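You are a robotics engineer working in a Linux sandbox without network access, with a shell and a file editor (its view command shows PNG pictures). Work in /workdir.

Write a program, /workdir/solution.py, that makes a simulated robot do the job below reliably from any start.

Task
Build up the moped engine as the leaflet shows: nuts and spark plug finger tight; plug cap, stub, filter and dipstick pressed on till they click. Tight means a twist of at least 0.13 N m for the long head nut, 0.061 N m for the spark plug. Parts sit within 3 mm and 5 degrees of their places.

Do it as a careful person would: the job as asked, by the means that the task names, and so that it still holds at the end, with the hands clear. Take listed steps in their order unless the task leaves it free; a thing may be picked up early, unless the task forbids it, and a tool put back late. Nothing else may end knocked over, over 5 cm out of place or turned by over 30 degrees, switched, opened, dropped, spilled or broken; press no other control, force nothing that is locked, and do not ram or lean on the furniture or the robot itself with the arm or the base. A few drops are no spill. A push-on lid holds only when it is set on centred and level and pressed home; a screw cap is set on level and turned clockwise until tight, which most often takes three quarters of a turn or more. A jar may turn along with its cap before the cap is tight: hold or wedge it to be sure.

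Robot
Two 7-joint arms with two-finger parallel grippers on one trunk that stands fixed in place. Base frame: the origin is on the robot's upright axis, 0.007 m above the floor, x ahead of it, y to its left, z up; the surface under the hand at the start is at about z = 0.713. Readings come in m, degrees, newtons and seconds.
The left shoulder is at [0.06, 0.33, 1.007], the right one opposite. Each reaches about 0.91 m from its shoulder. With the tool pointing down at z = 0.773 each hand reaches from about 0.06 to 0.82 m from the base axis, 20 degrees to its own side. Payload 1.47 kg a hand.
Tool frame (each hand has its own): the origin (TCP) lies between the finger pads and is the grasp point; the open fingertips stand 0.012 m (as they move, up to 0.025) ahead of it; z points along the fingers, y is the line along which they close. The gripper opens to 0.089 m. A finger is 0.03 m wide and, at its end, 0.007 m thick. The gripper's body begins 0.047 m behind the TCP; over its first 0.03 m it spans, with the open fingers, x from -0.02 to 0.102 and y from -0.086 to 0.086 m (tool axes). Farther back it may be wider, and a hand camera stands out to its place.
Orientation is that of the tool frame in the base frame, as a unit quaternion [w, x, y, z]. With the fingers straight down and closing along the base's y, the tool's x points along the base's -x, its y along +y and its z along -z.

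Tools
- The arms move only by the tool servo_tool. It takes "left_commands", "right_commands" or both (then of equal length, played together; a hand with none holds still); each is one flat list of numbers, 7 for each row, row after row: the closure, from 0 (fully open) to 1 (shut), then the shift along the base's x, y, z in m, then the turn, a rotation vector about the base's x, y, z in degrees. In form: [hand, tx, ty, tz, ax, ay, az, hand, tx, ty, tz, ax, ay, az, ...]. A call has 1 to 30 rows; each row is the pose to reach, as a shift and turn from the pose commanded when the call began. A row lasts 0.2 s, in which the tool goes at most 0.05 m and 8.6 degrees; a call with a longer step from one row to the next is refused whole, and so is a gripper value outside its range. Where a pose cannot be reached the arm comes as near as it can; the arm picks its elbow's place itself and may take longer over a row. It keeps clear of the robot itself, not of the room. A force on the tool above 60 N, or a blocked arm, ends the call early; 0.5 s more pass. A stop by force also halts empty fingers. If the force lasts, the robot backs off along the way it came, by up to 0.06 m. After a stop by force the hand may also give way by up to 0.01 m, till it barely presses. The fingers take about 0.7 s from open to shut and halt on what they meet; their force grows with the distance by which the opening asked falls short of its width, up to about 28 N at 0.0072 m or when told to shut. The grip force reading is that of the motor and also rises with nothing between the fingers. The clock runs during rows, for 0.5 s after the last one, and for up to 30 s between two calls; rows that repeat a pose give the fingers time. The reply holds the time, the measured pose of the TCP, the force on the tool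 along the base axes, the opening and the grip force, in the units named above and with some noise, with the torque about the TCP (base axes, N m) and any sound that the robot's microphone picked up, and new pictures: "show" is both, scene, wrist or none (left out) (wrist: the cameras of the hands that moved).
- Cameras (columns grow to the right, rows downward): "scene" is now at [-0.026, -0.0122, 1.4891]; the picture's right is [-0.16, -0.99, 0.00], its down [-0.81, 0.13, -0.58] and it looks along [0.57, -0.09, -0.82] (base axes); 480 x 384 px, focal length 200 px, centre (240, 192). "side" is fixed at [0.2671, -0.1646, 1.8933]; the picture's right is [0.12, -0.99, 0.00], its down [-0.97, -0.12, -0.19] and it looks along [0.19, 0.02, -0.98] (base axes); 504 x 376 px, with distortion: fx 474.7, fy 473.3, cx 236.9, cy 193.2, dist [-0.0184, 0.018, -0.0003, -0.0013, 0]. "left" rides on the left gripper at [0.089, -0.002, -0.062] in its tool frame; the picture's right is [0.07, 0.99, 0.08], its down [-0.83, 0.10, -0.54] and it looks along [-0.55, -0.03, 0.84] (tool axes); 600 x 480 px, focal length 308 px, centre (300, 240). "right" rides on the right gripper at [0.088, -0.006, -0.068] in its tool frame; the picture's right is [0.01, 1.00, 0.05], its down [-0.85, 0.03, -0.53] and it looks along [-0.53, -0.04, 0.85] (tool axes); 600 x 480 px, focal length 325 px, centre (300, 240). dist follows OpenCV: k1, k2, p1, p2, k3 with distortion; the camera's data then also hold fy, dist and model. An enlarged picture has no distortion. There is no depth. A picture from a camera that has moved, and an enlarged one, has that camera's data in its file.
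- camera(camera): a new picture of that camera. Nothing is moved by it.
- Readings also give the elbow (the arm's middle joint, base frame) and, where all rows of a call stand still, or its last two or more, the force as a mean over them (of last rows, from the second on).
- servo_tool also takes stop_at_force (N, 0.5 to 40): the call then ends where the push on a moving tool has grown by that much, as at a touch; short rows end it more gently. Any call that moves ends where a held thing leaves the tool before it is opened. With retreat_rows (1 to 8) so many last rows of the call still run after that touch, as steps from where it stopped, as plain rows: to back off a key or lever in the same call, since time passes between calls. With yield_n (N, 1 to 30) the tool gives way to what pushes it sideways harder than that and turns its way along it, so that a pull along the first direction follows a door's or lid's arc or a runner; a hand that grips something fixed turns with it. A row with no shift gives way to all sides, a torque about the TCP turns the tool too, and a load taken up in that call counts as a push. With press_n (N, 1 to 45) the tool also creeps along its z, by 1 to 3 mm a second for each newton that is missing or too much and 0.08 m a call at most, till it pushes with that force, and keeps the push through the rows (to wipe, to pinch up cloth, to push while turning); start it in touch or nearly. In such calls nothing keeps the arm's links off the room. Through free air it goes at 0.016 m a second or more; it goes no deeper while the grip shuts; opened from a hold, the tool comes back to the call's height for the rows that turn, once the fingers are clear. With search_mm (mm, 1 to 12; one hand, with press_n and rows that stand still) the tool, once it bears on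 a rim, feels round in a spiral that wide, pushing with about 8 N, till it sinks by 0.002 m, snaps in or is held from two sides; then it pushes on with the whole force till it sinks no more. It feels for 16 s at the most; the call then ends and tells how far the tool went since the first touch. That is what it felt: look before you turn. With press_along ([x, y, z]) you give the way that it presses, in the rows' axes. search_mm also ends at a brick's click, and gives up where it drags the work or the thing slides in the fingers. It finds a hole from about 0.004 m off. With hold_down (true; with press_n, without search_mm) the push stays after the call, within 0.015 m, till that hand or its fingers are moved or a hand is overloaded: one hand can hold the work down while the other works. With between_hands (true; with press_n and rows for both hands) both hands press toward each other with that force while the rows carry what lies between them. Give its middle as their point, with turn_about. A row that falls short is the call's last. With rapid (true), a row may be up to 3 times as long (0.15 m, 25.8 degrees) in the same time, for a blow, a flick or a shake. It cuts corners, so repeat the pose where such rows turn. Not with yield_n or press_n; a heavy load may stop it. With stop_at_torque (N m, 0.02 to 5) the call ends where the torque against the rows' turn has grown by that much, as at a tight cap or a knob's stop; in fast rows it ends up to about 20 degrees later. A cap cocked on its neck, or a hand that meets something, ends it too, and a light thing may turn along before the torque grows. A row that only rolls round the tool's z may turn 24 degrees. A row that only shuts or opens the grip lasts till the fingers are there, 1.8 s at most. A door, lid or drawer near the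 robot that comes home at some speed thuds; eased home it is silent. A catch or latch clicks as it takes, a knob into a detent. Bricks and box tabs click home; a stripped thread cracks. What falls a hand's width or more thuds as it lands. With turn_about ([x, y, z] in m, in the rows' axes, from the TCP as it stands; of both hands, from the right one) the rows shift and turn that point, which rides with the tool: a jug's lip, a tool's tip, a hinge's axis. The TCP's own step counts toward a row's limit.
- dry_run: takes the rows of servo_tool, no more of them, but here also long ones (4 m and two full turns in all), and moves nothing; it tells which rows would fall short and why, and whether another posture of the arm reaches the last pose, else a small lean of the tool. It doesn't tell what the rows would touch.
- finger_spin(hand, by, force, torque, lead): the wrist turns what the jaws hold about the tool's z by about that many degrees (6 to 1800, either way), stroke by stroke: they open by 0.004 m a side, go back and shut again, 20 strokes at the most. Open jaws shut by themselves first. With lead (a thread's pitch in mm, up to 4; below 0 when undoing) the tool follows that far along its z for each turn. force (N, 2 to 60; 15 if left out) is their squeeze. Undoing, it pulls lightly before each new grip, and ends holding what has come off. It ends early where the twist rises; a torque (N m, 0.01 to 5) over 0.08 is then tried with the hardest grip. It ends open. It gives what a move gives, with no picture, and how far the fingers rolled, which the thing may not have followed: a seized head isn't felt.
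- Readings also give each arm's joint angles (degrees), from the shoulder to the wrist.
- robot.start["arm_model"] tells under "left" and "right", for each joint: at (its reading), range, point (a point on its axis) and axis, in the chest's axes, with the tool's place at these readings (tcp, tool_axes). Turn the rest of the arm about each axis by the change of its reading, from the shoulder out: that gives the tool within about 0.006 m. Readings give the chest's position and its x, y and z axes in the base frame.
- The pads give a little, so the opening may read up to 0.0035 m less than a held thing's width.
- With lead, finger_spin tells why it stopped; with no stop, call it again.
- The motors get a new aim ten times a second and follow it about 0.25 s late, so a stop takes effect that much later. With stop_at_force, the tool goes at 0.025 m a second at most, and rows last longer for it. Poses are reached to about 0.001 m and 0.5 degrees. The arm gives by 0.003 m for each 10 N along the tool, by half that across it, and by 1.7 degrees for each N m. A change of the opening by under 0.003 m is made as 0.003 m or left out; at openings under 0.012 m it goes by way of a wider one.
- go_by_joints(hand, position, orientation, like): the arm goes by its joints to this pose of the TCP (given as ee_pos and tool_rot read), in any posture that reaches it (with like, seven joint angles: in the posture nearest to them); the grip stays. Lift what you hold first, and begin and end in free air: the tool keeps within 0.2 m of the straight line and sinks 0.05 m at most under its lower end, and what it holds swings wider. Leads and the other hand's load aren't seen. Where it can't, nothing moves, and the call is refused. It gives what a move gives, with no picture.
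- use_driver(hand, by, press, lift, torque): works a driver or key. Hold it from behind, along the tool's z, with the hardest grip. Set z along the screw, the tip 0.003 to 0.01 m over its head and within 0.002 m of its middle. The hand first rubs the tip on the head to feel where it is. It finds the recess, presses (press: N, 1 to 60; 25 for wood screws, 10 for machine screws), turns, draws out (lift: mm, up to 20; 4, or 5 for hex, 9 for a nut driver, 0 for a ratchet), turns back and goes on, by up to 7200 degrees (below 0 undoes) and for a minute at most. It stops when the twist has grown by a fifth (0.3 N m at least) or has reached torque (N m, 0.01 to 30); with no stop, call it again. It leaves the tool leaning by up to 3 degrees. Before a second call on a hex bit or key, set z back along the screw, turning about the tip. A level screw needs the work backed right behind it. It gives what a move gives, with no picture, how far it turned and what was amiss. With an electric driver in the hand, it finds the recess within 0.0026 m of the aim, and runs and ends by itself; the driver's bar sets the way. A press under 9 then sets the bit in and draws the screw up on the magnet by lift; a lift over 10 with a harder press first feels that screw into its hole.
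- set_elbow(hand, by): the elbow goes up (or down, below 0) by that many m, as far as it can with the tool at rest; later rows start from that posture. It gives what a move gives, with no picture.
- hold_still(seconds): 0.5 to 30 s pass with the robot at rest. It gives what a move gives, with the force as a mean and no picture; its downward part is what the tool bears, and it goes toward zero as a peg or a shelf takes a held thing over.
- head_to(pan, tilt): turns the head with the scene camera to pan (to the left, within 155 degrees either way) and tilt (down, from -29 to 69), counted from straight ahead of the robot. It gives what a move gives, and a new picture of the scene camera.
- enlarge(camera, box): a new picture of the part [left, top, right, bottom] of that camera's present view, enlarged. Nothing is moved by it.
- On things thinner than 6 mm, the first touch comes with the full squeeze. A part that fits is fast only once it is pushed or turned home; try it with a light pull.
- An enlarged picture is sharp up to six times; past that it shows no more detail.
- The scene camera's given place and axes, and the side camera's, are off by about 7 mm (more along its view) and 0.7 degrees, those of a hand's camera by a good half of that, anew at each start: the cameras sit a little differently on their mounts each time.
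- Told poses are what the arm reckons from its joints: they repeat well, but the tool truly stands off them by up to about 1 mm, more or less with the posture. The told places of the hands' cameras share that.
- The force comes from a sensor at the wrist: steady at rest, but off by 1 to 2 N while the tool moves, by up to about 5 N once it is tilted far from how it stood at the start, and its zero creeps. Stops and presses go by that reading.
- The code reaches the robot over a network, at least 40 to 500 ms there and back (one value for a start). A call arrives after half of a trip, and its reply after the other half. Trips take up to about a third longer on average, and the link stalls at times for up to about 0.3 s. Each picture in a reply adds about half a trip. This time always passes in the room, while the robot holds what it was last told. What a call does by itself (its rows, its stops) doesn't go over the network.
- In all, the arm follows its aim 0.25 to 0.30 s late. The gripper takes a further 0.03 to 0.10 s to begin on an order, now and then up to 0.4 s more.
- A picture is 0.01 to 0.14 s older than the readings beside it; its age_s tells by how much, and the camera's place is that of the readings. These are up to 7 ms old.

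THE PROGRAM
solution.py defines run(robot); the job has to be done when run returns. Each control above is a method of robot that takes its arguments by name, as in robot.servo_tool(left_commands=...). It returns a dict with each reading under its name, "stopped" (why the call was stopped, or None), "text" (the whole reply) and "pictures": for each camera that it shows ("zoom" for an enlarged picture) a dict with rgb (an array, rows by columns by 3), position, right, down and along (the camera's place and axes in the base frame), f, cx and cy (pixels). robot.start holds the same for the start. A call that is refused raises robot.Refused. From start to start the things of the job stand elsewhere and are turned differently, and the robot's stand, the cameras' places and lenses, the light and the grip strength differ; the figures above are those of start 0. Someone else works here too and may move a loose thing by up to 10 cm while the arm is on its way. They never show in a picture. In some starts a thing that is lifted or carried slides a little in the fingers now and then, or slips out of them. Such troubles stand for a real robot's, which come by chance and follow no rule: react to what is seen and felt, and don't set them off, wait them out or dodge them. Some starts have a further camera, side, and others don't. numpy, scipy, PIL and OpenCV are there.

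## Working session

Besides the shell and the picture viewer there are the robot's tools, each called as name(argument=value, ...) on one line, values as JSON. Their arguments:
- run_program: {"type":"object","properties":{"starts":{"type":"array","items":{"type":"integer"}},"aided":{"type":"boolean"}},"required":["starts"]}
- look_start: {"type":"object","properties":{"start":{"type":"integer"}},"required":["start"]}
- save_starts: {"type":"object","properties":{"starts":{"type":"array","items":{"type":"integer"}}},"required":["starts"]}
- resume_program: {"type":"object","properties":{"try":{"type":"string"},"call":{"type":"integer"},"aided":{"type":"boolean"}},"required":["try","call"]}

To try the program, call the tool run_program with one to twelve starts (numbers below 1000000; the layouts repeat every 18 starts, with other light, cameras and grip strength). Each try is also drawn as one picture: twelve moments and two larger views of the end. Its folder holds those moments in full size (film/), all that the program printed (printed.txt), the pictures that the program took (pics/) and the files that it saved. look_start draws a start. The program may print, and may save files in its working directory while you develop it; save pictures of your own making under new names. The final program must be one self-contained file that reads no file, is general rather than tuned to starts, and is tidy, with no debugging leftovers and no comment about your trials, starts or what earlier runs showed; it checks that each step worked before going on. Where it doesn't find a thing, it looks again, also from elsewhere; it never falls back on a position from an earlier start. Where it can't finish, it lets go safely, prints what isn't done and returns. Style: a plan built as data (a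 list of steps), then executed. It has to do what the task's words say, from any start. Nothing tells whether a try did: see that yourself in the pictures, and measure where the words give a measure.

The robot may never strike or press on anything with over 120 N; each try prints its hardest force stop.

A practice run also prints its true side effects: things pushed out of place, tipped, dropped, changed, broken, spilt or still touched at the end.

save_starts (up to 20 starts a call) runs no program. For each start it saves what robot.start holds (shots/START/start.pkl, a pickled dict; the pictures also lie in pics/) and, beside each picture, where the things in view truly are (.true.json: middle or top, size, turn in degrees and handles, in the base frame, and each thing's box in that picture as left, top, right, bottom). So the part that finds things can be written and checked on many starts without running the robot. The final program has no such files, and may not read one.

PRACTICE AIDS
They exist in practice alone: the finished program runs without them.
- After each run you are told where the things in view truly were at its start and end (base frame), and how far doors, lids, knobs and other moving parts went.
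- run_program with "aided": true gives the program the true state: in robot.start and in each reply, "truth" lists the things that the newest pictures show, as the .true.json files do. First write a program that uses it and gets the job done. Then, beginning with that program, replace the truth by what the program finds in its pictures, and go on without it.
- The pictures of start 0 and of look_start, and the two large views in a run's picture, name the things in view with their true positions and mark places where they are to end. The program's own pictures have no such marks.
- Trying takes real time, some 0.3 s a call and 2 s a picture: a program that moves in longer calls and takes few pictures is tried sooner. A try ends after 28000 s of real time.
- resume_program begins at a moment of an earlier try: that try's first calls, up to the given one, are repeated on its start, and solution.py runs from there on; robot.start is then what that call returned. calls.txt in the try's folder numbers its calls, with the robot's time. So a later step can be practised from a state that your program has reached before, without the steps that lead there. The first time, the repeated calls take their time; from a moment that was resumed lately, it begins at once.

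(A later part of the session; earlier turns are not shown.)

```bash
cd /workdir && cat src/10_geometry.py src/20_shapes.py src/30_views.py src/35_fitting.py
```

```text
import itertools
from collections import namedtuple
from contextlib import suppress
from functools import cached_property, lru_cache

import cv2
import numpy as np
from numpy.linalg import inv, norm
from scipy import ndimage
from scipy.optimize import least_squares
from scipy.sparse.csgraph import dijkstra
from scipy.spatial.transform import Rotation

MM = 0.001
X, Y, Z = np.eye(3)


class Trouble(Exception):
    """An action did not work out; the step that it belongs to may be tried again."""


# ---------------------------------------------------------------- poses (4 x 4 matrices)

def unit(v):
    v = np.asarray(v, float)
    return v / np.maximum(norm(v, axis=-1, keepdims=True), 1e-12)


def pose(axes=np.eye(3), origin=(0, 0, 0)):
    T = np.eye(4)
    T[:3, :3], T[:3, 3] = axes, origin
    return T


def shift(*by):
    return pose(origin=np.ravel(by))


def turn(axis, degrees):
    return pose(Rotation.from_rotvec(unit(axis) * degrees, degrees=True).as_matrix())


def about(point, T):
    """The motion T, taken about a point instead of the origin."""
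    return shift(point) @ T @ shift(-np.asarray(point))


def apply(T, points):
    return np.asarray(points) @ T[:3, :3].T + T[:3, 3]


def turn_between(A, B):
    """Rotation vector (degrees, base axes) that takes pose A's axes to pose B's."""
    return Rotation.from_matrix(B[..., :3, :3] @ np.swapaxes(A[..., :3, :3], -1, -2)).as_rotvec(degrees=True)


def angle(a, b):
    return np.degrees(np.arccos(np.clip(np.sum(unit(a) * unit(b), axis=-1), -1, 1)))


def heading(v):
    return np.degrees(np.arctan2(v[1], v[0]))


DOWN = turn(Y, 180)


# ---------------------------------------------------------------- shapes

def disc(radius, z, sides=32, at=(0, 0)):
    a = (np.arange(sides) + 0.5) * 2 * np.pi / sides
    return np.c_[at[0] + radius * np.cos(a), at[1] + radius * np.sin(a), np.full(sides, z)]


def slab(length, width, z, corner=0, at=(0, 0)):
    """Outline of a rectangle with rounded corners."""
    ring = disc(1, z, 20 if corner else 4)
    ring[:, :2] = at + corner * ring[:, :2] + np.sign(ring[:, :2]) * (length / 2 - corner, width / 2 - corner)
    return ring


def lathe(*profile, sides=32, at=(0, 0)):
    """A solid is a stack of convex outlines; this one is turned from (radius, height) pairs."""
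    return np.array([disc(r, z, sides, at) for r, z in profile])


def block(length, width, low, high, corner=0, at=(0, 0)):
    return np.array([slab(length, width, z, corner, at) for z in (low, high)])


def beyond_corner(a, b):
    return np.hypot(np.maximum(a, 0), np.maximum(b, 0)) + np.minimum(np.maximum(a, b), 0)


class Shape:
    """Solids whose edges show, bulk that only hides and blocks, and flat marks such as the mouths of holes."""

    def __init__(self, solids=(), bulk=(), marks=(), size=1.0):
        solids, bulk, marks = ([size * s for s in group] for group in (solids, bulk, marks))
        edges = [e for s in solids for e in self.solid_edges(s)] + [self.mark_edges(m) for m in marks]
        edges = np.concatenate([np.stack(e, -2).reshape(-1, 4, 3) for e in edges] + [np.zeros((0, 4, 3))])
        self.tail, self.head, self.one_side, self.other_side = edges.transpose(1, 0, 2)
        bend = angle(self.one_side, self.other_side)
        self.is_mark = np.arange(len(edges)) >= len(edges) - sum(map(len, marks))
        self.is_crease = (bend > 38) | self.is_mark
        self.pieces = [s[i:i + 2] for s in solids + bulk for i in range(len(s) - 1)
                       if norm(s[i].mean(0) - s[i + 1].mean(0)) > 1e-5]
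        self.corners = np.concatenate([p.reshape(-1, 3) for p in self.pieces])
        self.middle = (self.corners.min(0) + self.corners.max(0)) / 2
        self.radius = norm(self.corners - self.middle, axis=1).max()

    @staticmethod
    def faces(solid):
        """Outward normals of the bottom, of each band of sides, and of the top."""
        ahead = np.roll(solid, -1, 1) - solid
        up = np.broadcast_to(unit(np.cross(solid[0], ahead[0]).sum(0)), solid[:1].shape)
        return np.concatenate([-up, unit(np.cross(ahead[:-1], np.diff(solid, axis=0))), up])

    def solid_edges(self, solid):
        faces = self.faces(solid)
        return [(solid, np.roll(solid, -1, 1), faces[:-1], faces[1:]),
                (solid[:-1], solid[1:], np.roll(faces[1:-1], 1, 1), faces[1:-1])]

    def mark_edges(self, ring):
        up = self.faces(ring[None])[-1]
        return ring, np.roll(ring, -1, 0), up, up

    @cached_property
    def planes(self):
        normals, offsets = [], []
        for piece in self.pieces:
            bottom, sides, top = self.faces(piece)
            normals.append(np.r_[bottom[:1], sides, top[:1]])
            offsets.append(np.sum(normals[-1] * np.r_[piece[0, :1], piece[0], piece[1, :1]], 1))
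        return np.concatenate(normals), np.concatenate(offsets), np.cumsum([0] + [len(n) for n in normals[:-1]])

    @cached_property
    def boxes(self):
        """Each piece wrapped in a box with rounded corners: its centre, axes, half sizes and corner radius."""
        boxes = []
        for piece in self.pieces:
            across, up = unit(piece[0, 0] - piece[0, -1]), unit(piece[1].mean(0) - piece[0].mean(0))
            centre, axes = piece.mean((0, 1)), np.c_[np.cross(across, up), across, up]
            extent = abs((piece.reshape(-1, 3) - centre) @ axes)
            corner = (extent.max(0)[:2].sum() - extent[:, :2].sum(1).max()) / (2 - np.sqrt(2))
            boxes.append((centre, axes, extent.max(0), corner))
        return boxes

    def distance(self, points):
        least = np.full(len(points), np.inf)
        for centre, axes, half, corner in self.boxes:
            x, y, z = (abs((points - centre) @ axes) - half).T
            least = np.minimum(least, beyond_corner(beyond_corner(x + corner, y + corner) - corner, z))
        return least

    def hides(self, points, eye, margin=-0.12 * MM):
        """Which of the points lie in or behind the shape, grown by the margin, as seen from the eye."""
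        hidden = norm(np.cross(self.middle - eye, unit(points - eye)), axis=1) < self.radius + margin
        if not hidden.any():
            return hidden
        normals, offsets, firsts = self.planes
        outside = points[hidden] @ normals.T - offsets - margin
        rate = (eye - points[hidden]) @ normals.T
        crossing = -outside / np.where(abs(rate) < 1e-12, 1e-12, rate)
        enters = np.maximum.reduceat(np.where(rate < 0, crossing, 0), firsts, axis=1)
        leaves = np.minimum.reduceat(np.where(rate >= 0, crossing, 1), firsts, axis=1)
        hidden[hidden] = (np.maximum(enters, 0) < leaves).any(1)
        return hidden

    def contour(self, eye, count):
        """Evenly spread points on the edges that show from the eye: the points and their edges' directions."""
        sight = eye - self.tail
        one, other = np.sum(self.one_side * sight, 1) > 0, np.sum(self.other_side * sight, 1) > 0
        span = self.head - self.tail
        length = norm(np.cross(span, unit(sight)), axis=1) * ((one != other) | (one & self.is_crease))
        length *= 1 + self.is_mark
        ends = np.cumsum(length + 1e-15)
        along = (np.arange(count) + 0.5) / count * ends[-1]
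        edge = np.searchsorted(ends, along)
        points = self.head[edge] - span[edge] * ((ends[edge] - along) / (length[edge] + 1e-15))[:, None]
        seen = ~self.hides(points, eye)
        return points[seen], unit(span[edge[seen]])


# ---------------------------------------------------------------- pictures

def told_pose(picture):
    axes = np.array([picture["right"], picture["down"], picture["along"]]).T
    return pose(Rotation.from_matrix(axes).as_matrix(), picture["position"])


def sample(image, pixels):
    """Image values at (column, row) positions, whatever the layout of these."""
    flat = np.nan_to_num(pixels.reshape(-1, 2) - 0.5).clip(-9, 9999).astype(np.float32)
    padded = np.pad(flat, ((0, 1024 - len(flat) % 1024), (0, 0))).reshape(-1, 1024, 2)
    values = cv2.remap(image, padded, None, cv2.INTER_LINEAR, borderMode=cv2.BORDER_REPLICATE)
    return values.reshape(-1, *image.shape[2:])[:len(flat)].reshape(pixels.shape[:-1] + image.shape[2:])


def tones_of(colours):
    """Lightness and two colour differences, scaled so that an edge counts alike in light and shade."""
    return np.log(colours + 40) @ np.float32([[1 / 3, 1.3, 0.5], [1 / 3, -1.3, 0.5], [1 / 3, 0, -1]])


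def edge_field(tones, grain=0.008):
    """Edge direction as a doubled angle, of length 1 on a clear edge and near 0 on plain ground."""
    du, dv = (cv2.Scharr(tones, cv2.CV_32F, *order, scale=1 / 32) for order in ((1, 0), (0, 1)))
    uu, vv, uv = (cv2.transform(product, np.ones((1, 3))) for product in (du * du, dv * dv, du * dv))
    power = uu + vv + max(9 * np.median((uu + vv)[::4, ::4]), grain ** 2)
    return np.dstack([(uu - vv) / power, 2 * uv / power])


class View:
    """A picture, its camera's pose, and the things that ride in front of that camera."""

    def __init__(self, picture, camera, screens=()):
        self.rgb, self.f, self.centre = picture["rgb"], picture["f"], np.array([picture["cx"], picture["cy"]])
        self.size = np.array(self.rgb.shape[1::-1])
        self.camera, self.screens, self.ground = camera, list(screens), None

    @property
    def eye(self):
        return self.camera[:3, 3]

    @property
    def lens(self):
        """Takes an offset from the eye to homogeneous array indices."""
        return self.camera[:3, :3] @ [[self.f, 0, 0], [0, self.f, 0], [*self.centre - 0.5, 1]]

    def project(self, points):
        local = (points - self.eye) @ self.camera[:3, :3]
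        return self.centre + self.f * local[..., :2] / np.maximum(local[..., 2:], 1e-3)

    def rays(self, pixels):
        return unit(np.c_[(pixels - self.centre) / self.f, np.ones(len(pixels))]) @ self.camera[:3, :3].T

    def pixel_size(self, point):
        return max((point - self.eye) @ self.camera[:3, 2], 1e-3) / self.f

    def sees(self, points, screens=()):
        pixels = self.project(points)
        seen = ((pixels > 2) & (pixels < self.size - 2)).all(1)
        for group, margin in ((self.screens, 0.6 * MM), (screens, -0.4 * MM)):
            for thing in group:
                seen[seen] = ~thing.hides(points[seen], self.eye, margin)
        return seen

    def cover(self, things):
        """A picture that is 1 on these things and 0 elsewhere."""
        mask = np.zeros(self.rgb.shape[:2], np.uint8)
        for thing in things:
            for piece in thing.shape.pieces:
                corners = self.project(apply(thing.pose, piece.reshape(-1, 3))).clip(-9999, 9999)
                cv2.fillConvexPoly(mask, cv2.convexHull(corners.astype(np.int32)), 1)
        return mask

    def without_print(self, width):
        """This view with dark marks of up to that angular width wiped off bright ground."""
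        rgb = cv2.morphologyEx(self.rgb, cv2.MORPH_CLOSE, np.ones((int(width * self.f) | 1,) * 2))
        return View(dict(rgb=rgb, f=self.f, cx=self.centre[0], cy=self.centre[1]), self.camera, self.screens)

    def flatten(self, image, cells):
        """An image of this view, laid onto a flat grid of points."""
        rows, columns = np.array(cells.shape[:2]) - 1
        origin = cells[0, 0]
        frame = np.c_[(cells[0, -1] - origin) / columns, (cells[-1, 0] - origin) / rows, origin - self.eye]
        return cv2.warpPerspective(image, self.lens.T @ frame, (columns + 1, rows + 1),
                                   flags=cv2.INTER_LINEAR | cv2.WARP_INVERSE_MAP)

    @cached_property
    def smooth(self):
        return cv2.GaussianBlur(self.rgb.astype(np.float32), (0, 0), 0.8)

    @cached_property
    def grain(self):
        return max(1.0, 2 * np.median(norm(np.diff(self.smooth[::4], axis=1), axis=2)))

    @cached_property
    def edges(self):
        return edge_field(tones_of(self.smooth))

    @lru_cache(12)
    def blurred_edges(self, octaves):
        return cv2.GaussianBlur(self.edges, (0, 0), 2 ** octaves)


def track_features(views):
    """Spots that several views show: for each sighting its spot, its view and its ray in the camera."""
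    sift = cv2.SIFT_create(1500, contrastThreshold=0.008, enable_precise_upscale=True)
    pixels, looks = [], []
    for view in views:
        keys, look = sift.detectAndCompute(cv2.cvtColor(view.rgb, cv2.COLOR_RGB2GRAY), None)
        at = np.array([k.pt for k in keys]) + 0.5
        clear = view.sees(view.eye + view.rays(at))
        pixels.append(at[clear])
        looks.append(np.sqrt(look[clear] / look[clear].sum(1, keepdims=True)))
    links = []
    for i, j in itertools.combinations(range(len(views)), 2):
        pairs = cv2.BFMatcher().knnMatch(looks[i], looks[j], k=2)
        a, b, doubt = np.array([(m.queryIdx, m.trainIdx, m.distance / (n.distance + 1e-9)) for m, n in pairs]).T
        a, b = a.astype(int), b.astype(int)
        ray_a, ray_b, base = views[i].rays(pixels[i][a]), views[j].rays(pixels[j][b]), views[j].eye - views[i].eye
        across = np.cross(ray_a, ray_b)
        depths = [np.sum(np.cross(base, r) * across, 1) / (np.sum(across ** 2, 1) + 1e-9) for r in (ray_b, ray_a)]
        good = (doubt < 0.82) & (abs(unit(across) @ base) < 0.03) & (np.min(depths, 0) > 0.15)
        links += [(d, (i, m), (j, n)) for d, m, n in zip(doubt[good], a[good], b[good])]
    group = {}
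    for _, a, b in sorted(links):
        one, other = group.get(a, (a,)), group.get(b, (b,))
        if not {v for v, _ in one} & {v for v, _ in other}:
            group.update(dict.fromkeys(one + other, one + other))
    rows = np.array([(spot, v, *(pixels[v][k] - views[v].centre) / views[v].f, 1)
                     for spot, sightings in enumerate(sorted(set(group.values()))) for v, k in sightings])
    return rows[:, 0].astype(int), rows[:, 1].astype(int), unit(rows[:, 2:])


def calibrate(views):
    """The correction to a hand camera's pose under which its views agree, and the spots that they show."""
    spot, index, ray = track_features(views)
    cameras = np.array([v.camera for v in views])
    spread = np.array([4 * MM, 4 * MM, 15 * MM, 0.01, 0.01, 0.01])

    def correction(x):
        return pose(Rotation.from_rotvec(x[3:]).as_matrix(), x[:3])

    def meet(x, use):
        at = (cameras @ correction(x))[index]
        sight = np.einsum("nij,nj->ni", at[:, :3, :3], ray)
        across = (np.eye(3) - sight[:, :, None] * sight[:, None]) * (use + 1e-6)[:, None, None]
        firsts = np.flatnonzero(np.diff(spot, prepend=-1))
        spots = np.linalg.solve(np.add.reduceat(across, firsts) + 1e-15 * np.eye(3),
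                                np.add.reduceat(across @ at[:, :3, 3:], firsts))[..., 0]
        return (unit(spots[spot] - at[:, :3, 3]) - sight) * views[0].f, spots

    def cost(x, use, soft):
        miss = meet(x, use)[0][use]
        return np.r_[(miss / np.sqrt(1 + np.sum(miss ** 2, 1, keepdims=True) / soft ** 2)).ravel(), 0.3 * x / spread]

    x = np.zeros(6)
    for soft in (8, 3, 1.2, 0.7):
        use = np.ones(len(spot), bool)
        for _ in range(4):
            miss = norm(meet(x, use)[0], axis=1) * use
            use &= (miss < 2 * soft) | (miss < ndimage.maximum(miss, spot, spot))
            use &= np.bincount(spot, use)[spot] > 1
        x = least_squares(cost, x, x_scale=spread, args=(use, soft), max_nfev=30).x
    miss, spots = meet(x, use)
    sound = np.bincount(spot, use & (norm(miss, axis=1) < 0.7)) > 1
    if sound.sum() < 60:
        raise Trouble("the hand camera's pictures do not agree")
    return correction(x), spots[sound]


# ---------------------------------------------------------------- fitting shapes to pictures

Fit = namedtuple("Fit", "pose score growth")


def outline(shape, T, view, count, screens=()):
    """Points of a shape's edges that a view shows: in the base frame, in pixels, and the edges' normals there."""
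    points, directions = shape.contour(apply(inv(T), view.eye), count)
    points, directions = apply(T, points), directions @ T[:3, :3].T
    seen = view.sees(points, screens)
    points, pixels = points[seen], view.project(points[seen])
    along = unit(view.project(points + 0.1 * MM * directions[seen]) - pixels)
    return points, pixels, along[:, ::-1] * (1, -1)


def nearest_edges(view, pixels, normals, reach):
    """How far along each normal the picture has an edge (pixels), and how clear that edge is (0 to 1)."""
    step = max(0.6, reach / 12)
    offsets = np.arange(-np.ceil(reach / step) - 2, np.ceil(reach / step) + 3) * step
    across = pixels[:, None] + offsets[:, None] * normals[:, None]
    aside = np.linspace(-3, 3, 5)[:, None, None, None] * (normals[:, None, ::-1] * (1, -1))
    profile = sample(view.smooth, across + aside).mean(0)
    slope = norm(profile[:, 2:] - profile[:, :-2], axis=2) / (2 * step)
    before, here, after = slope[:, :-2], slope[:, 1:-1], slope[:, 2:]
    clarity = here ** 2 / (here ** 2 + view.grain ** 2)
    merit = clarity * here ** 0.4 * np.exp(-1.5 * (offsets[2:-2] / reach) ** 2) * ((here >= before) & (here > after))
    best = np.arange(len(pixels)), merit.argmax(1)
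    vertex = (after - before)[best] / np.maximum(2 * (2 * here - before - after)[best], 1e-9)
    return offsets[2:-2][best[1]] + step * vertex.clip(-1, 1), clarity[best] * (merit[best] > 0)


def doubled(normals):
    return np.c_[normals[:, 0] ** 2 - normals[:, 1] ** 2, 2 * normals[:, 0] * normals[:, 1]]


def agreement(view, pixels, normals):
    """For each point, how well the picture's edges run the way that the normals ask (-1 to 1)."""
    return np.sum(sample(view.edges, pixels) * doubled(normals), 1)


def likeness(shape, T, views, screens=(), count=300):
    """The share of a shape's edges that the views bear out; little counts if most of it is hidden."""
    values = np.concatenate([agreement(v, *outline(shape, T, v, count, screens)[1:]) for v in views])
    return values.sum() / max(len(values), 50 * len(views))


def refine(shape, T, views, slack, reach=2.5 * MM, screens=(), axes=np.eye(3), growth=0.0, count=300):
    """Moves a shape onto the pictures' edges. Slack is how far it may shift (mm) and turn (degrees) by the axes."""
    spread = np.r_[np.multiply(slack[:3], MM), np.radians(slack[3:]), growth]
    moved, size = np.zeros(7), 1.0
    for window in np.r_[reach, np.geomspace(reach, 0.45 * MM, 6), 0.45 * MM]:
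        centre, rows, misses = apply(T, shape.middle), [np.eye(7)], [-moved]
        for view in views:
            points, pixels, normals = outline(shape, T, view, count, screens)
            if len(points) < 3:
                continue
            span = max(window / view.pixel_size(centre), 1.8)
            miss, clarity = nearest_edges(view, pixels, normals, span)
            motions = [*axes.T[:, None], *np.cross(axes.T[:, None], points - centre), points - T[:3, 3]]
            rates = np.array([np.sum((view.project(points + 1e-5 * m) - pixels) * normals, 1) / 1e-5 for m in motions])
            noise = np.hypot(0.8, 0.25 * MM / view.pixel_size(centre))
            weight = np.sqrt(clarity / (1 + (3 * miss / span) ** 2)) / noise
            rows.append(rates.T * spread * weight[:, None])
            misses.append(miss * weight)
        step = np.linalg.lstsq(np.concatenate(rows), np.concatenate(misses), rcond=None)[0]
        moved += step
        step = step * spread
        size *= 1 + step[6]
        change = pose(Rotation.from_rotvec(axes @ step[3:6]).as_matrix(), axes @ step[:3])
        T = about(centre, change) @ T @ pose(np.eye(3) * (1 + step[6]))
    return Fit(pose(T[:3, :3] / size, T[:3, 3]), likeness(shape, T, views, screens, max(count, 300)), size)


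def search(shape, poses, offsets, views, blur, screens=(), count=90):
    """Tries each pose at each offset; returns the poses at their best offsets as fits, the likeliest first."""
    scores, counted = np.zeros((len(poses), len(offsets))), np.zeros(len(poses))
    for view in views:
        field = view.blurred_edges(np.clip(round(2 * np.log2(blur / view.pixel_size(poses[0][:3, 3]))) / 2, -1, 5))
        lens = view.lens
        moves = (offsets @ lens).T.astype(np.float32)
        for k, T in enumerate(poses):
            points, _, normals = outline(shape, T, view, count, screens)
            if len(points):
                u, v, w = (m[:, None] + p for m, p in zip(moves, ((points - view.eye) @ lens).T.astype(np.float32)))
                found = cv2.remap(field, u / w, v / w, cv2.INTER_NEAREST).reshape(len(offsets), -1)
                scores[k] += found @ doubled(normals).ravel().astype(np.float32)
                counted[k] += len(points)
    scores /= np.maximum(counted, 0.2 * count * len(views))[:, None]
    return [Fit(shift(offsets[scores[k].argmax()]) @ poses[k], scores[k].max(), 1) for k in np.argsort(-scores.max(1))]


def grid(reach, step, axes=(X, Y)):
    line = np.arange(-round(reach / step), round(reach / step) + 1) * step
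    return np.array(list(itertools.product(line, repeat=len(axes)))) @ np.array(axes)
```

```bash
cd /workdir && cat src/40_parts.py src/50_bench.py src/80_plan.py
```

```text
# ---------------------------------------------------------------- the kit (mm, at its nominal size)

STUDS = [(-24, -22), (24, 22), (-24, 22), (24, -22)]
STUD_TOP, DECK, CASE_TOP = 207.5, 100, 90
INTAKE, OIL_HOLE = (86, 0), (140, 0)
PEGS = (-69, -23, 23, 69)


def holes(bore, radius, z):
    return [disc(bore, z, 48)] + [disc(radius, z, at=stud) for stud in STUDS]


ENGINE = dict(
    solids=[block(235, 140, 0, 4, at=(57.5, 0)), block(122, 65.3, 89, CASE_TOP, at=(95, 0)),
            block(68.4, 61.5, 85, 99), lathe((17.8, DECK), (17.8, 142.4), (17.2, 143.4)),
            *(lathe((2.7, DECK), (2.7, 192), (3, 192), (3, 206), (2, STUD_TOP), sides=16, at=s) for s in STUDS)],
    bulk=[block(202, 63, 4, 89, at=(61, 0)),
          apply(shift(0, 0, 50) @ turn(X, 90), lathe((38, -52), (38, 53), (33, 58)))],
    marks=[disc(11.9, CASE_TOP, at=INTAKE), disc(4.3, CASE_TOP, at=OIL_HOLE),
           *(disc(4.9, 6, 16, (x, y)) for x in (-48, 163) for y in (-58, 58))])

# hue: None for bare metal; period: the turn (degrees) after which it looks alike, 0 if it is round;
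# ring: radius and height of the round edge that gives it away when it stands; face: those of a circle of its hue;
# rests: the ways it may be found, as its tilt and the height of what it rests on.
Kind = namedtuple("Kind", "name hue period ring face rests drawing")

BASE_GASKET = Kind("base gasket", 175, 180, (20, 1.5), (24, 1.5), [(0, 16), (0, 0)], dict(
    solids=[block(68.1, 58.1, 0, 1.5, 5.3)], marks=holes(20, 4, 1.5)))
HEAD_GASKET = Kind("copper head gasket", 43, 180, (20, 1.5), (24, 1.5), [(0, 16), (0, 0)], dict(
    solids=[block(64.1, 58.1, 0, 1.5, 5.3)], marks=holes(20, 4, 1.5)))
BARREL = Kind("cylinder barrel", None, 180, (19.6, 66), (25, 66), [(0, 0)], dict(
    solids=[block(96.2, 60.1, 61, 62.9, 11.6)], bulk=[block(62, 60, 0, 66, 5.4), block(95, 59.5, 10, 61, 12)],
    marks=[*holes(19.6, 3.9, 66), slab(62.2, 60.1, 66, 5.4)]))
HEAD = Kind("cylinder head", None, 180, (7, 22), (14, 22), [(0, 0)], dict(
    solids=[block(2.3, w, 8, 32, at=(s * x, 0)) for s in (-1, 1) for x, w in ((36.5, 55), (41.5, 51), (46.5, 45.4))],
    bulk=[block(66, 60, 0, 22, 6), block(95.4, 60, 2, 5, 10)],
    marks=[*holes(7.1, 3.9, 22), slab(66.1, 60.1, 22, 6), slab(95.6, 60.1, 5, 10)]))
WASHER = Kind("washer", 62, 0, (7.65, 4), (6, 4), [(0, 16), (0, 0)], dict(
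    solids=[lathe((7.65, 0), (7.65, 4))], marks=[disc(4.1, 4)]))
NUT = Kind("head nut", None, 60, (6.8, 22), (2, 13), [(90, 0), (0, 0)], dict(
    solids=[lathe((7.5, 0), (7.5, 22.1), sides=6), lathe((6.3, 21.5), (5.75, 24.6), (3.3, 26.5))],
    marks=[disc(3.3, 0)[::-1]]))
PLUG = Kind("spark plug", None, 0, (6, 59), (2, 42), [(95, 0), (0, 0), (0, 6)], dict(
    solids=[lathe((5.6, 0), (6.5, 1), (6.5, 13), (9.5, 13), (9.5, 16)), lathe((6, 24), (6, 59), (2.7, 59), (2.7, 66))],
    bulk=[lathe((10, 16), (10, 24))]))
CAP = Kind("plug cap", 20, 0, (7, 43), (4, 22), [(90, 0), (0, 0)], dict(
    solids=[lathe((10.2, 0), (10.2, 29.8), (7.5, 34), (7.5, 41.8), (6, 44))], marks=[disc(8, 0)[::-1]]))
DIPSTICK = Kind("dipstick", 238, 0, (10, 48), (4, 40), [(90, 0), (0, 6)], dict(
    solids=[lathe((2.4, 0), (3.45, 2), (3.45, 18.6), (4.75, 21.9), (4.75, 30), (10.6, 30), (10.6, 47.2), (9, 49))]))
STUB = Kind("intake stub", None, 0, (6.9, 29), (14, 19), [(0, 0), (0, 6)], dict(
    solids=[lathe((11.5, 0), (11.5, 9.6), (18, 9.6), (18, 19.4), (9.9, 19.4), (9.9, 25), (8.8, 29))],
    marks=[disc(6.9, 29)]))
FILTER = Kind("air filter", None, 0, (21.9, 46), (10, 46), [(0, 0)], dict(
    solids=[lathe((14, 0), (14, 15.4), (21.9, 15.4), (21.9, 46))]))

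DRILLED_BLOCK = Kind("drilled block", 47, 180, None, (10, 17), [(0, 0), (90, 0)], dict(solids=[block(40, 115, 0, 17)]))
CUBE = Kind("wooden cube", 47, 90, None, (13, 36), [(0, 0)], dict(solids=[block(35.5, 35.5, 0, 35.5)]))
PEG_BOARD = Kind("peg board", 47, 180, None, (9, 16), [(0, 0)], dict(solids=[block(32, 180, 0, 16)]))
GASKET_REST = Kind("gasket rest", 47, 180, None, (12, 15), [(0, 0)], dict(solids=[block(40, 190, 0, 15)]))

# What is on the bench, and how many of each; the plainer to see, the earlier it is looked for.
KIT = [(BARREL, 1), (BASE_GASKET, 1), (HEAD_GASKET, 1), (GASKET_REST, 1), (HEAD, 1), (FILTER, 1), (WASHER, 4),
       (PEG_BOARD, 1), (DRILLED_BLOCK, 1), (CUBE, 1), (CAP, 1), (DIPSTICK, 1), (PLUG, 1), (STUB, 1), (NUT, 4)]
RACKS = {GASKET_REST.name: [BASE_GASKET, HEAD_GASKET], PEG_BOARD.name: 4 * [WASHER]}

LEAFLET = dict(solids=[apply(turn(Y, 25), block(3, 420, 0, 310))], bulk=[block(190, 420, 0, 3, at=(95, 0))])
TABLE = dict(bulk=[block(700, 1200, -30, 0)], marks=[slab(700, 1200, 0)])
WALLS = dict(bulk=[block(3000, 1000, -1000, 2000, at=(0, 1095)), block(1000, 3000, -1000, 2000, at=(845, 0))])
STAND = dict(bulk=[block(400, 960, 0, 745, at=(-40, 0)), lathe((35, 0), (35, 1550), at=(-60, 0)),
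                   *(lathe((62, 700), (62, 900), at=(60, y)) for y in (-330, 330))])


class Thing:
    """Something in the room: its shape and where it was last seen. A part has a kind, too."""

    def __init__(self, shape, at, kind=None):
        self.shape, self.pose, self.kind = shape, at, kind

    @property
    def middle(self):
        return apply(self.pose, self.shape.middle)

    @property
    def top(self):
        return apply(self.pose, self.shape.corners)[:, 2].max()

    @property
    def bottom(self):
        return apply(self.pose, self.shape.corners)[:, 2].min()

    def distance(self, points):
        return self.shape.distance(apply(inv(self.pose), points))

    def hides(self, points, eye, margin):
        back = inv(self.pose)
        return self.shape.hides(apply(back, points), apply(back, eye), margin)


def resting(shape, tilt):
    """The pose of a shape that rests, so tilted, with its middle over the origin."""
    T = turn(Y, tilt) @ shift(-shape.middle)
    return shift(-Z * apply(T, shape.corners)[:, 2].min()) @ T


# ---------------------------------------------------------------- finding things on the bench

def best(fits):
    return max(fits, key=lambda fit: fit.score)


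def clearest(views, points, screens, count):
    """The views that show most of the points, and largest."""
    shares = [v.sees(points, screens).mean() ** 2 / v.pixel_size(points.mean(0)) for v in views]
    return [views[k] for k in np.argsort(shares)[::-1][:count] if shares[k] > 0]


def tinted(tones, hue, width=24):
    """Where tones are of that hue (degrees), or without colour if there is none."""
    chroma = tones[..., 1] + 1j * tones[..., 2]
    if hue is None:
        return abs(chroma) < 0.17
    return (abs(chroma) > 0.14) & (abs(np.angle(chroma / np.exp(1j * np.radians(hue)), deg=True)) < width)


class Bench:
    """The table and what is known to stand on it."""

    def __init__(self):
        self.table = self.walls = self.engine = self.surveyed = self.leaflet = self.size = None
        self.parts, self.mounted, self.unexplored, self.shapes, self.sightings = [], [], [], {}, {}
        self.stand = Thing(Shape(**STAND, size=MM), np.eye(4))

    def find_table(self, overview, views=()):
        """Finds the table, which has a wall at its back and one at its left."""
        top = Shape(**TABLE, size=MM)
        poses = [shift(0.62, 0, self.height if self.engine else 0.72) @ turn(Z, y) for y in np.arange(-18, 19, 1.5)]
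        fit = search(top, poses, grid(0.28, 0.01), [overview], 8 * MM, count=200)[0]
        fit = refine(top, fit.pose, [overview, *views], (20, 20, 0 if self.engine else 8, 0, 0, 3), 25 * MM,
                     self.things(), count=900)
        if fit.score < 0.2:
            raise Trouble("the table is not in view")
        self.table, self.walls = Thing(top, fit.pose), Thing(Shape(**WALLS, size=MM), fit.pose)

    @property
    def height(self):
        return self.table.pose[2, 3]

    def things(self, *but):
        return [t for t in (self.engine, self.leaflet, *self.parts) if t and t not in but]

    def all_of(self, *kinds):
        return [part for part in self.parts if part.kind.name in [kind.name for kind in kinds]]

    def crowding(self, group, but=()):
        """For each of the balls, the share of its room that something takes: 0 if none, from 1 on in touch."""
        flat = group.reshape(-1, 5)
        reach, gaps = flat[:, 3] + flat[:, 4], flat[:, 4].copy()
        for thing in [self.table, self.walls, self.stand, *self.unexplored, *self.things(*but)]:
            near = np.flatnonzero(norm(flat[:, :3] - thing.middle, axis=1) < thing.shape.radius + reach)
            gaps[near] = np.minimum(gaps[near], thing.distance(flat[near, :3]) - flat[near, 3])
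        return (1 - gaps / flat[:, 4]).reshape(group.shape[:-1])

    def cells(self, step):
        """A grid over the table's top."""
        x, y, _ = self.table.shape.corners.max(0)
        return apply(self.table.pose, np.mgrid[-x:x:step, -y:y:step, :1][..., 0].transpose(1, 2, 0))

    def free_places(self, part, rest):
        """Poses in which the part rests as in the given one, turned all ways, on bare spots of the table."""
        spots = self.cells(0.06)[2:-3, 3:-1].reshape(-1, 3)
        room = np.min([thing.distance(spots) for thing in self.things(part)], 0) - part.shape.radius
        merit = np.minimum(room, 0.06) - 0.1 * norm(spots[:, :2] - (0.45, 0), axis=1)
        lying = Thing(part.shape, rest)
        over_origin = shift(-np.r_[lying.middle[:2], lying.bottom]) @ rest
        return np.array([shift(spot) @ turn(Z, yaw) @ over_origin
                         for spot in spots[np.argsort(-merit)[:14]] for yaw in range(0, 360, 30)])

    def tones(self, view, colours):
        """The tones of colours from a view, counted from those of the bare table."""
        if view.ground is None:
            cells = self.cells(0.015).reshape(-1, 3)
            bare = view.project(cells[view.sees(cells, [self.engine, self.leaflet])])
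            view.ground = np.median(tones_of(sample(view.smooth, bare) if len(bare) > 9 else view.smooth[0]), 0)
        return tones_of(colours) - view.ground

    def find_engine(self, views, spots):
        """Finds the engine, and by it the table's height and the size of the kit."""
        levels = self.height + np.arange(-30, 30) * MM
        over = spots[:, 2] - levels[:, None]
        level = levels[np.argmax(np.sum(abs(over) < 2.5 * MM, 1) - np.sum(abs(over + 15 * MM) < 11 * MM, 1))]
        found = []
        for size, tile in itertools.product((0.965, 1.03), grid(0.16, 0.16)):
            centre = np.r_[apply(self.table.pose, tile)[:2], level]
            poses = [shift(centre) @ turn(Z, heading(self.table.pose[:, 0]) + yaw) for yaw in range(-110, -69, 5)]
            near = clearest(views, centre + grid(0.1, 0.05) + 0.08 * Z, (), 4)
            if near:
                found.append((search(Shape(**ENGINE, size=size * MM), poses, grid(0.08, 0.005), near, 2.5 * MM,
                                     count=150)[0], size))
        fits = []
        for fit, size in sorted(found, key=lambda f: -f[0].score)[:3]:
            near = clearest(views, apply(fit.pose, Shape(**ENGINE, size=MM).corners[::9]), (), 8)
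            for reach in (6 * MM, 4 * MM, 2.5 * MM):
                fit = refine(Shape(**ENGINE, size=size * MM), fit.pose, near, (5, 5, 4, 0, 0, 3), reach, growth=0.03,
                             count=600)
                size *= fit.growth
            fits.append(fit._replace(growth=size))
        fit = best(fits)
        if fit.score < 0.35:
            raise Trouble("the engine is not in view")
        self.size, self.surveyed = fit.growth * MM, fit.pose
        self.engine = Thing(Shape(**ENGINE, size=self.size), fit.pose)
        self.table.pose = shift(Z * (fit.pose[2, 3] - self.height)) @ self.table.pose

    def find_leaflet(self, overview, views):
        plain = [overview.without_print(0.03)] + [view.without_print(0.08) for view in views]
        poses = [shift(0.78, 0, self.height) @ turn(Z, yaw) for yaw in range(-20, 21, 2)]
        fits = []
        for size in np.arange(0.9, 1.12, 0.04) * MM:
            shape = Shape(**LEAFLET, size=size)
            fit = search(shape, poses, grid(0.3, 0.01), plain[:1], 7 * MM, count=200)[0]
            near = plain[:1] + clearest(plain[1:], apply(fit.pose, grid(0.22, 0.02, [Y])), [self.engine], 6)
            fit = search(shape, [fit.pose @ turn(Z, yaw) for yaw in range(-4, 5, 2)], grid(0.05, 0.004), near, 4 * MM,
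                         [self.engine], 200)[0]
            fit = refine(shape, fit.pose, near, (15, 15, 0, 0, 1, 3), 12 * MM, [self.engine], growth=0.02)
            fits.append(fit._replace(growth=size * fit.growth))
        self.leaflet = Thing(Shape(**LEAFLET, size=best(fits).growth), best(fits).pose)

    def shape(self, kind):
        if kind.name not in self.shapes:
            self.shapes[kind.name] = Shape(**kind.drawing, size=self.size)
        return self.shapes[kind.name]

    def mosaic(self, views, cells, screens):
        """The mean of the tones that the views show at the cells, leaving out the screens."""
        total, weights = 0, 0.1
        for view in views:
            free = cv2.distanceTransform(np.pad(1 - view.cover(view.screens + screens), 1), cv2.DIST_L2, 3)
            weight = view.flatten((free[1:-1, 1:-1] - 2).clip(0, 15) / 15, cells)
            weight *= (cells - view.eye) @ view.camera[:3, 2] > 0
            total += view.flatten(self.tones(view, view.smooth), cells) * weight[..., None]
            weights += weight
        return total / weights[..., None]

    def hints(self, kind, tilt, support, views, screens):
        """Places that suggest such a thing, the best first: by its ring if it stands, else as a patch."""
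        shape, step = self.shape(kind), 1.5 * MM
        ringed = kind.ring and not tilt
        z = self.size * kind.ring[1] if ringed else apply(resting(shape, tilt), shape.middle)[2]
        cells = self.cells(step) + Z * (support * MM + z)
        tones = self.mosaic(views, cells, screens)
        if ringed:
            v, u = np.mgrid[-20:21, -20:21]
            ring = np.exp(-(np.hypot(u, v) - self.size * kind.ring[0] / step) ** 2 + 2j * np.arctan2(v, u))
            field = edge_field(tones, 0.06) / abs(ring).sum()
            lure = cv2.filter2D(field[..., 0], -1, ring.real) + cv2.filter2D(field[..., 1], -1, ring.imag)
        else:
            lure = tinted(tones, kind.hue).astype(np.float32)
            if kind.hue is None:
                brush = cv2.getStructuringElement(cv2.MORPH_ELLIPSE, (15, 15))
                lure = cv2.morphologyEx(tones[..., 0], cv2.MORPH_TOPHAT, brush) * (0.3 + 0.7 * lure)
            lure = cv2.GaussianBlur(lure, (0, 0), (0.25 if kind.ring else 0.45) * shape.radius / step)
        for thing in screens:
            margin = 12 * MM if thing is self.leaflet else 3 * MM
            near = norm(cells - thing.middle, axis=2) < thing.shape.radius + margin
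            lure[near] *= thing.distance(cells[near]) > margin
        peaks = (lure == ndimage.maximum_filter(lure, int(min(1.6 * shape.radius, 0.05) / step))) & (lure > 0.015)
        peaks[:4] = peaks[-50:] = peaks[:, :8] = peaks[:, -16:] = False
        return cells[peaks][np.argsort(-lure[peaks])]

    def by_colour(self, kind, fit, views, screens):
        """The fit, marked down if little of the thing's face has the colour that it should have."""
        face = apply(fit.pose, self.size * disc(*kind.face, 12))
        tones = np.vstack([self.tones(v, sample(v.smooth, v.project(face[v.sees(face, screens)]))) for v in views])
        lit = tones[:, 0] + 0.6 * norm(tones[:, 1:], axis=1) > -0.25
        return fit._replace(score=fit.score * min(1, 2 * np.sum(lit & tinted(tones, kind.hue)) / max(len(tones), 1)))

    def recognise(self, kind, place, views, rests, reach, screens):
        """The best fit of such a thing that rests within reach of a place."""
        shape, fits = self.shape(kind), []
        step = np.clip(shape.radius / 25, 1.2 * MM, 2.4 * MM)
        for tilt, support in rests:
            yaws = np.arange(0, 360 if tilt % 180 else kind.period + 1e-3, 6 if shape.radius > 0.03 else 12)
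            poses = [shift(*place[:2], self.height + support * MM) @ turn(Z, y) @ resting(shape, tilt) for y in yaws]
            fits += search(shape, poses, grid(reach, step), views[:4], 0.7 * step, screens, 70)[:4]
        window, growth = (2.5 * MM, 0) if kind.ring else (8 * MM, 0.05)
        slack = 3, 3, 1 if len(views) > 1 else 0.1, 0, 0, 8
        fits = [refine(shape, fit.pose, views, slack, window, screens, growth=growth, count=120)
                for fit in sorted(fits, key=lambda fit: -fit.score)[:4]]
        return best(self.by_colour(kind, fit, views, screens) for fit in fits)

    def find(self, kind, views, count):
        """Fits of things of that kind, other than the known ones, the likeliest first."""
        shape, fits = self.shape(kind), []
        core = self.size * np.outer([kind.face[1]] if kind.ring else [0, kind.face[1]], Z)
        for tilt, support in kind.rests:
            if sum(fit.score > 0.4 for fit in fits) >= count:
                break
            screens = self.things(*self.all_of(PEG_BOARD, GASKET_REST)) if support > 10 else self.things()
            reach = 4 * MM if kind.ring and not tilt else min(shape.radius / 2, 25 * MM)
            for place in self.hints(kind, tilt, support, views, screens)[:2 * count + (3 if kind.hue else 7)]:
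                near = clearest(views, place + grid(shape.radius, shape.radius), screens, 6)
                if near:
                    fit = self.recognise(kind, place, near, [(tilt, support)], reach, screens)
                    if all(t.distance(apply(fit.pose, core)).min() > 2 * MM for t in screens):
                        fits.append(fit)
        apart = []
        for fit in sorted(fits, key=lambda fit: -fit.score):
            if all(shape.distance(apply(inv(other.pose) @ fit.pose, [shape.middle]))[0] > 4 * MM for other in apart):
                apart.append(fit)
        return apart

    def on_pegs(self, fits):
        """Whether the fits are spread out as the peg board's pegs are."""
        places = np.reshape([fit.pose[:2, 3] for fit in fits], (-1, 2)) / self.size
        return len(fits) == 4 and np.allclose(np.linalg.svd(places - places.mean(0))[1], (norm(PEGS), 0), atol=4)

    def find_kit(self, views):
        """Finds the things on the table. A rack with its whole load on it is known by that load."""
        for kind, count in KIT:
            load = np.array([p.middle for p in self.all_of(*RACKS.get(kind.name, ())) if p.bottom > self.height + 0.01])
            if kind.name in RACKS and len(load) == len(RACKS[kind.name]):
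                along = np.linalg.svd(load - load.mean(0))[2][0]
                fits = [Fit(shift(*load.mean(0)[:2], self.height) @ turn(Z, heading(along) + 90), 1, 1)]
            else:
                fits = self.find(kind, views, count)
                fits = max(itertools.combinations(fits, min(count, len(fits))),
                           key=lambda some: sum(fit.score for fit in some) + (kind is WASHER and self.on_pegs(some)))
            self.parts += [Thing(Shape(**kind.drawing, size=self.size * fit.growth), fit.pose, kind)
                           for fit in fits if fit.score > 0.24]

    def sight_engine(self, view, hand):
        """Corrects the place of the engine, with all that is on it, to where that hand last saw it from above."""
        drawing = {key: list(group) for key, group in ENGINE.items()}
        for part in self.mounted:
            inside = inv(self.engine.pose) @ part.pose
            for key, group in part.kind.drawing.items():
                drawing[key] += [apply(inside, solid * self.size) / self.size for solid in group]
        shape, screens = Shape(**drawing, size=self.size), self.things(self.engine, *self.mounted)
        sight = view.rays(view.size[None] / 2)[0]
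        axes = Rotation.align_vectors(sight, Z)[0].as_matrix()
        fit = search(shape, [self.surveyed], grid(4 * MM, 0.5 * MM, axes.T[:2]), [view], 0.5 * MM, screens, 2000)[0]
        fit = refine(shape, fit.pose, [view], (1, 1, 0.3, 0, 0, 0), MM, screens, axes, count=4000)
        note("engine", Thing(shape, self.surveyed), fit, [view], screens=screens)  #D
        if fit.score > 0.3 and angle(sight, -Z) < 68:
            self.sightings[hand] = fit.pose
        change = self.sightings.get(hand, self.surveyed) @ inv(self.engine.pose)
        for thing in (self.engine, *self.mounted):
            thing.pose = change @ thing.pose


# ---------------------------------------------------------------- the plan (mm in the engine's frame)

# How a part is held: at which heights, how wide it is there, how far the fingertips reach past that,
# how far the hand may lean, how hard it may push (N), and how far it is turned from the part's sides (degrees).
Hold = namedtuple("Hold", "heights width depth lean push skew", defaults=[8, 0])

# A part is slid down the studs by level fingers, so far open along the engine and across it.
Slide = namedtuple("Slide", "gaps")

# A part is screwed with the fingertips at that height on it, on a thread of that pitch, up to that twist (N m).
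Screw = namedtuple("Screw", "height pitch torque")

# A part is pressed on its top, which lies at that height, till it clicks.
Press = namedtuple("Press", "height")

# seat: where the part ends; mouth: the height at which it meets what it goes onto;
# loose: how far above its seat it is guided well enough to be let go; fasten: what is done to it then.
Step = namedtuple("Step", "kind hold seat mouth loose fasten", defaults=[None])

PLAN = [
    Step(BASE_GASKET, Hold([0.75], 58, 5, 30), (0, 0, DECK), STUD_TOP, 60, Slide((52, 56.5))),
    Step(BARREL, Hold([58], 60, 8, 30, 16), (0, 0, 101.5), STUD_TOP, 2),
    Step(HEAD_GASKET, Hold([0.75], 58, 4, 20), (0, 0, 167.5), STUD_TOP, 9),
    Step(HEAD, Hold([14], 60, 7, 30), (0, 0, 169), STUD_TOP, 2),
    *(Step(WASHER, Hold([2], 15.3, 2, 10), (*stud, 191), STUD_TOP, 12) for stud in STUDS),
    *(Step(NUT, Hold([16, 20], 15, 7, 55), (*stud, 195), STUD_TOP, 8, Screw(11, 1, 0.2)) for stud in STUDS),
    Step(PLUG, Hold([48, 54], 12, 7, 55), (0, 0, 179), 191, 7, Screw(46, 1.25, 0.12)),
    Step(CAP, Hold([18, 24], 20.4, 9, 55), (0, 0, 228), 238, 4, Press(44)),
    Step(STUB, Hold([16], 36, 4, 30), (*INTAKE, 80.4), CASE_TOP, 4, Press(29)),
    Step(DIPSTICK, Hold([40, 46], 21.2, 8, 55), (*OIL_HOLE, 60), CASE_TOP, 10, Press(49)),
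    Step(FILTER, Hold([34], 43.8, 9, 30), (*INTAKE, 99.8), 109.4, 4, Press(46)),
]

# Tool poses from which the left hand surveys the table, as x, y, z, yaw and lean; the right hand mirrors them.
SURVEY = [(0.36, 0.42, 1.05, 180, 35), (0.6, 0.42, 1.05, 180, 35), (0.66, 0.12, 1.08, 180, 38),
          (0.38, 0.1, 1.05, 180, 28), (0.5, 0.2, 1.05, 100, 10), (0.45, 0.24, 1.08, 20, 5),
          (0.5, 0.22, 1.05, 260, 0), (0.58, 0.03, 1.08, 230, 20)]
```

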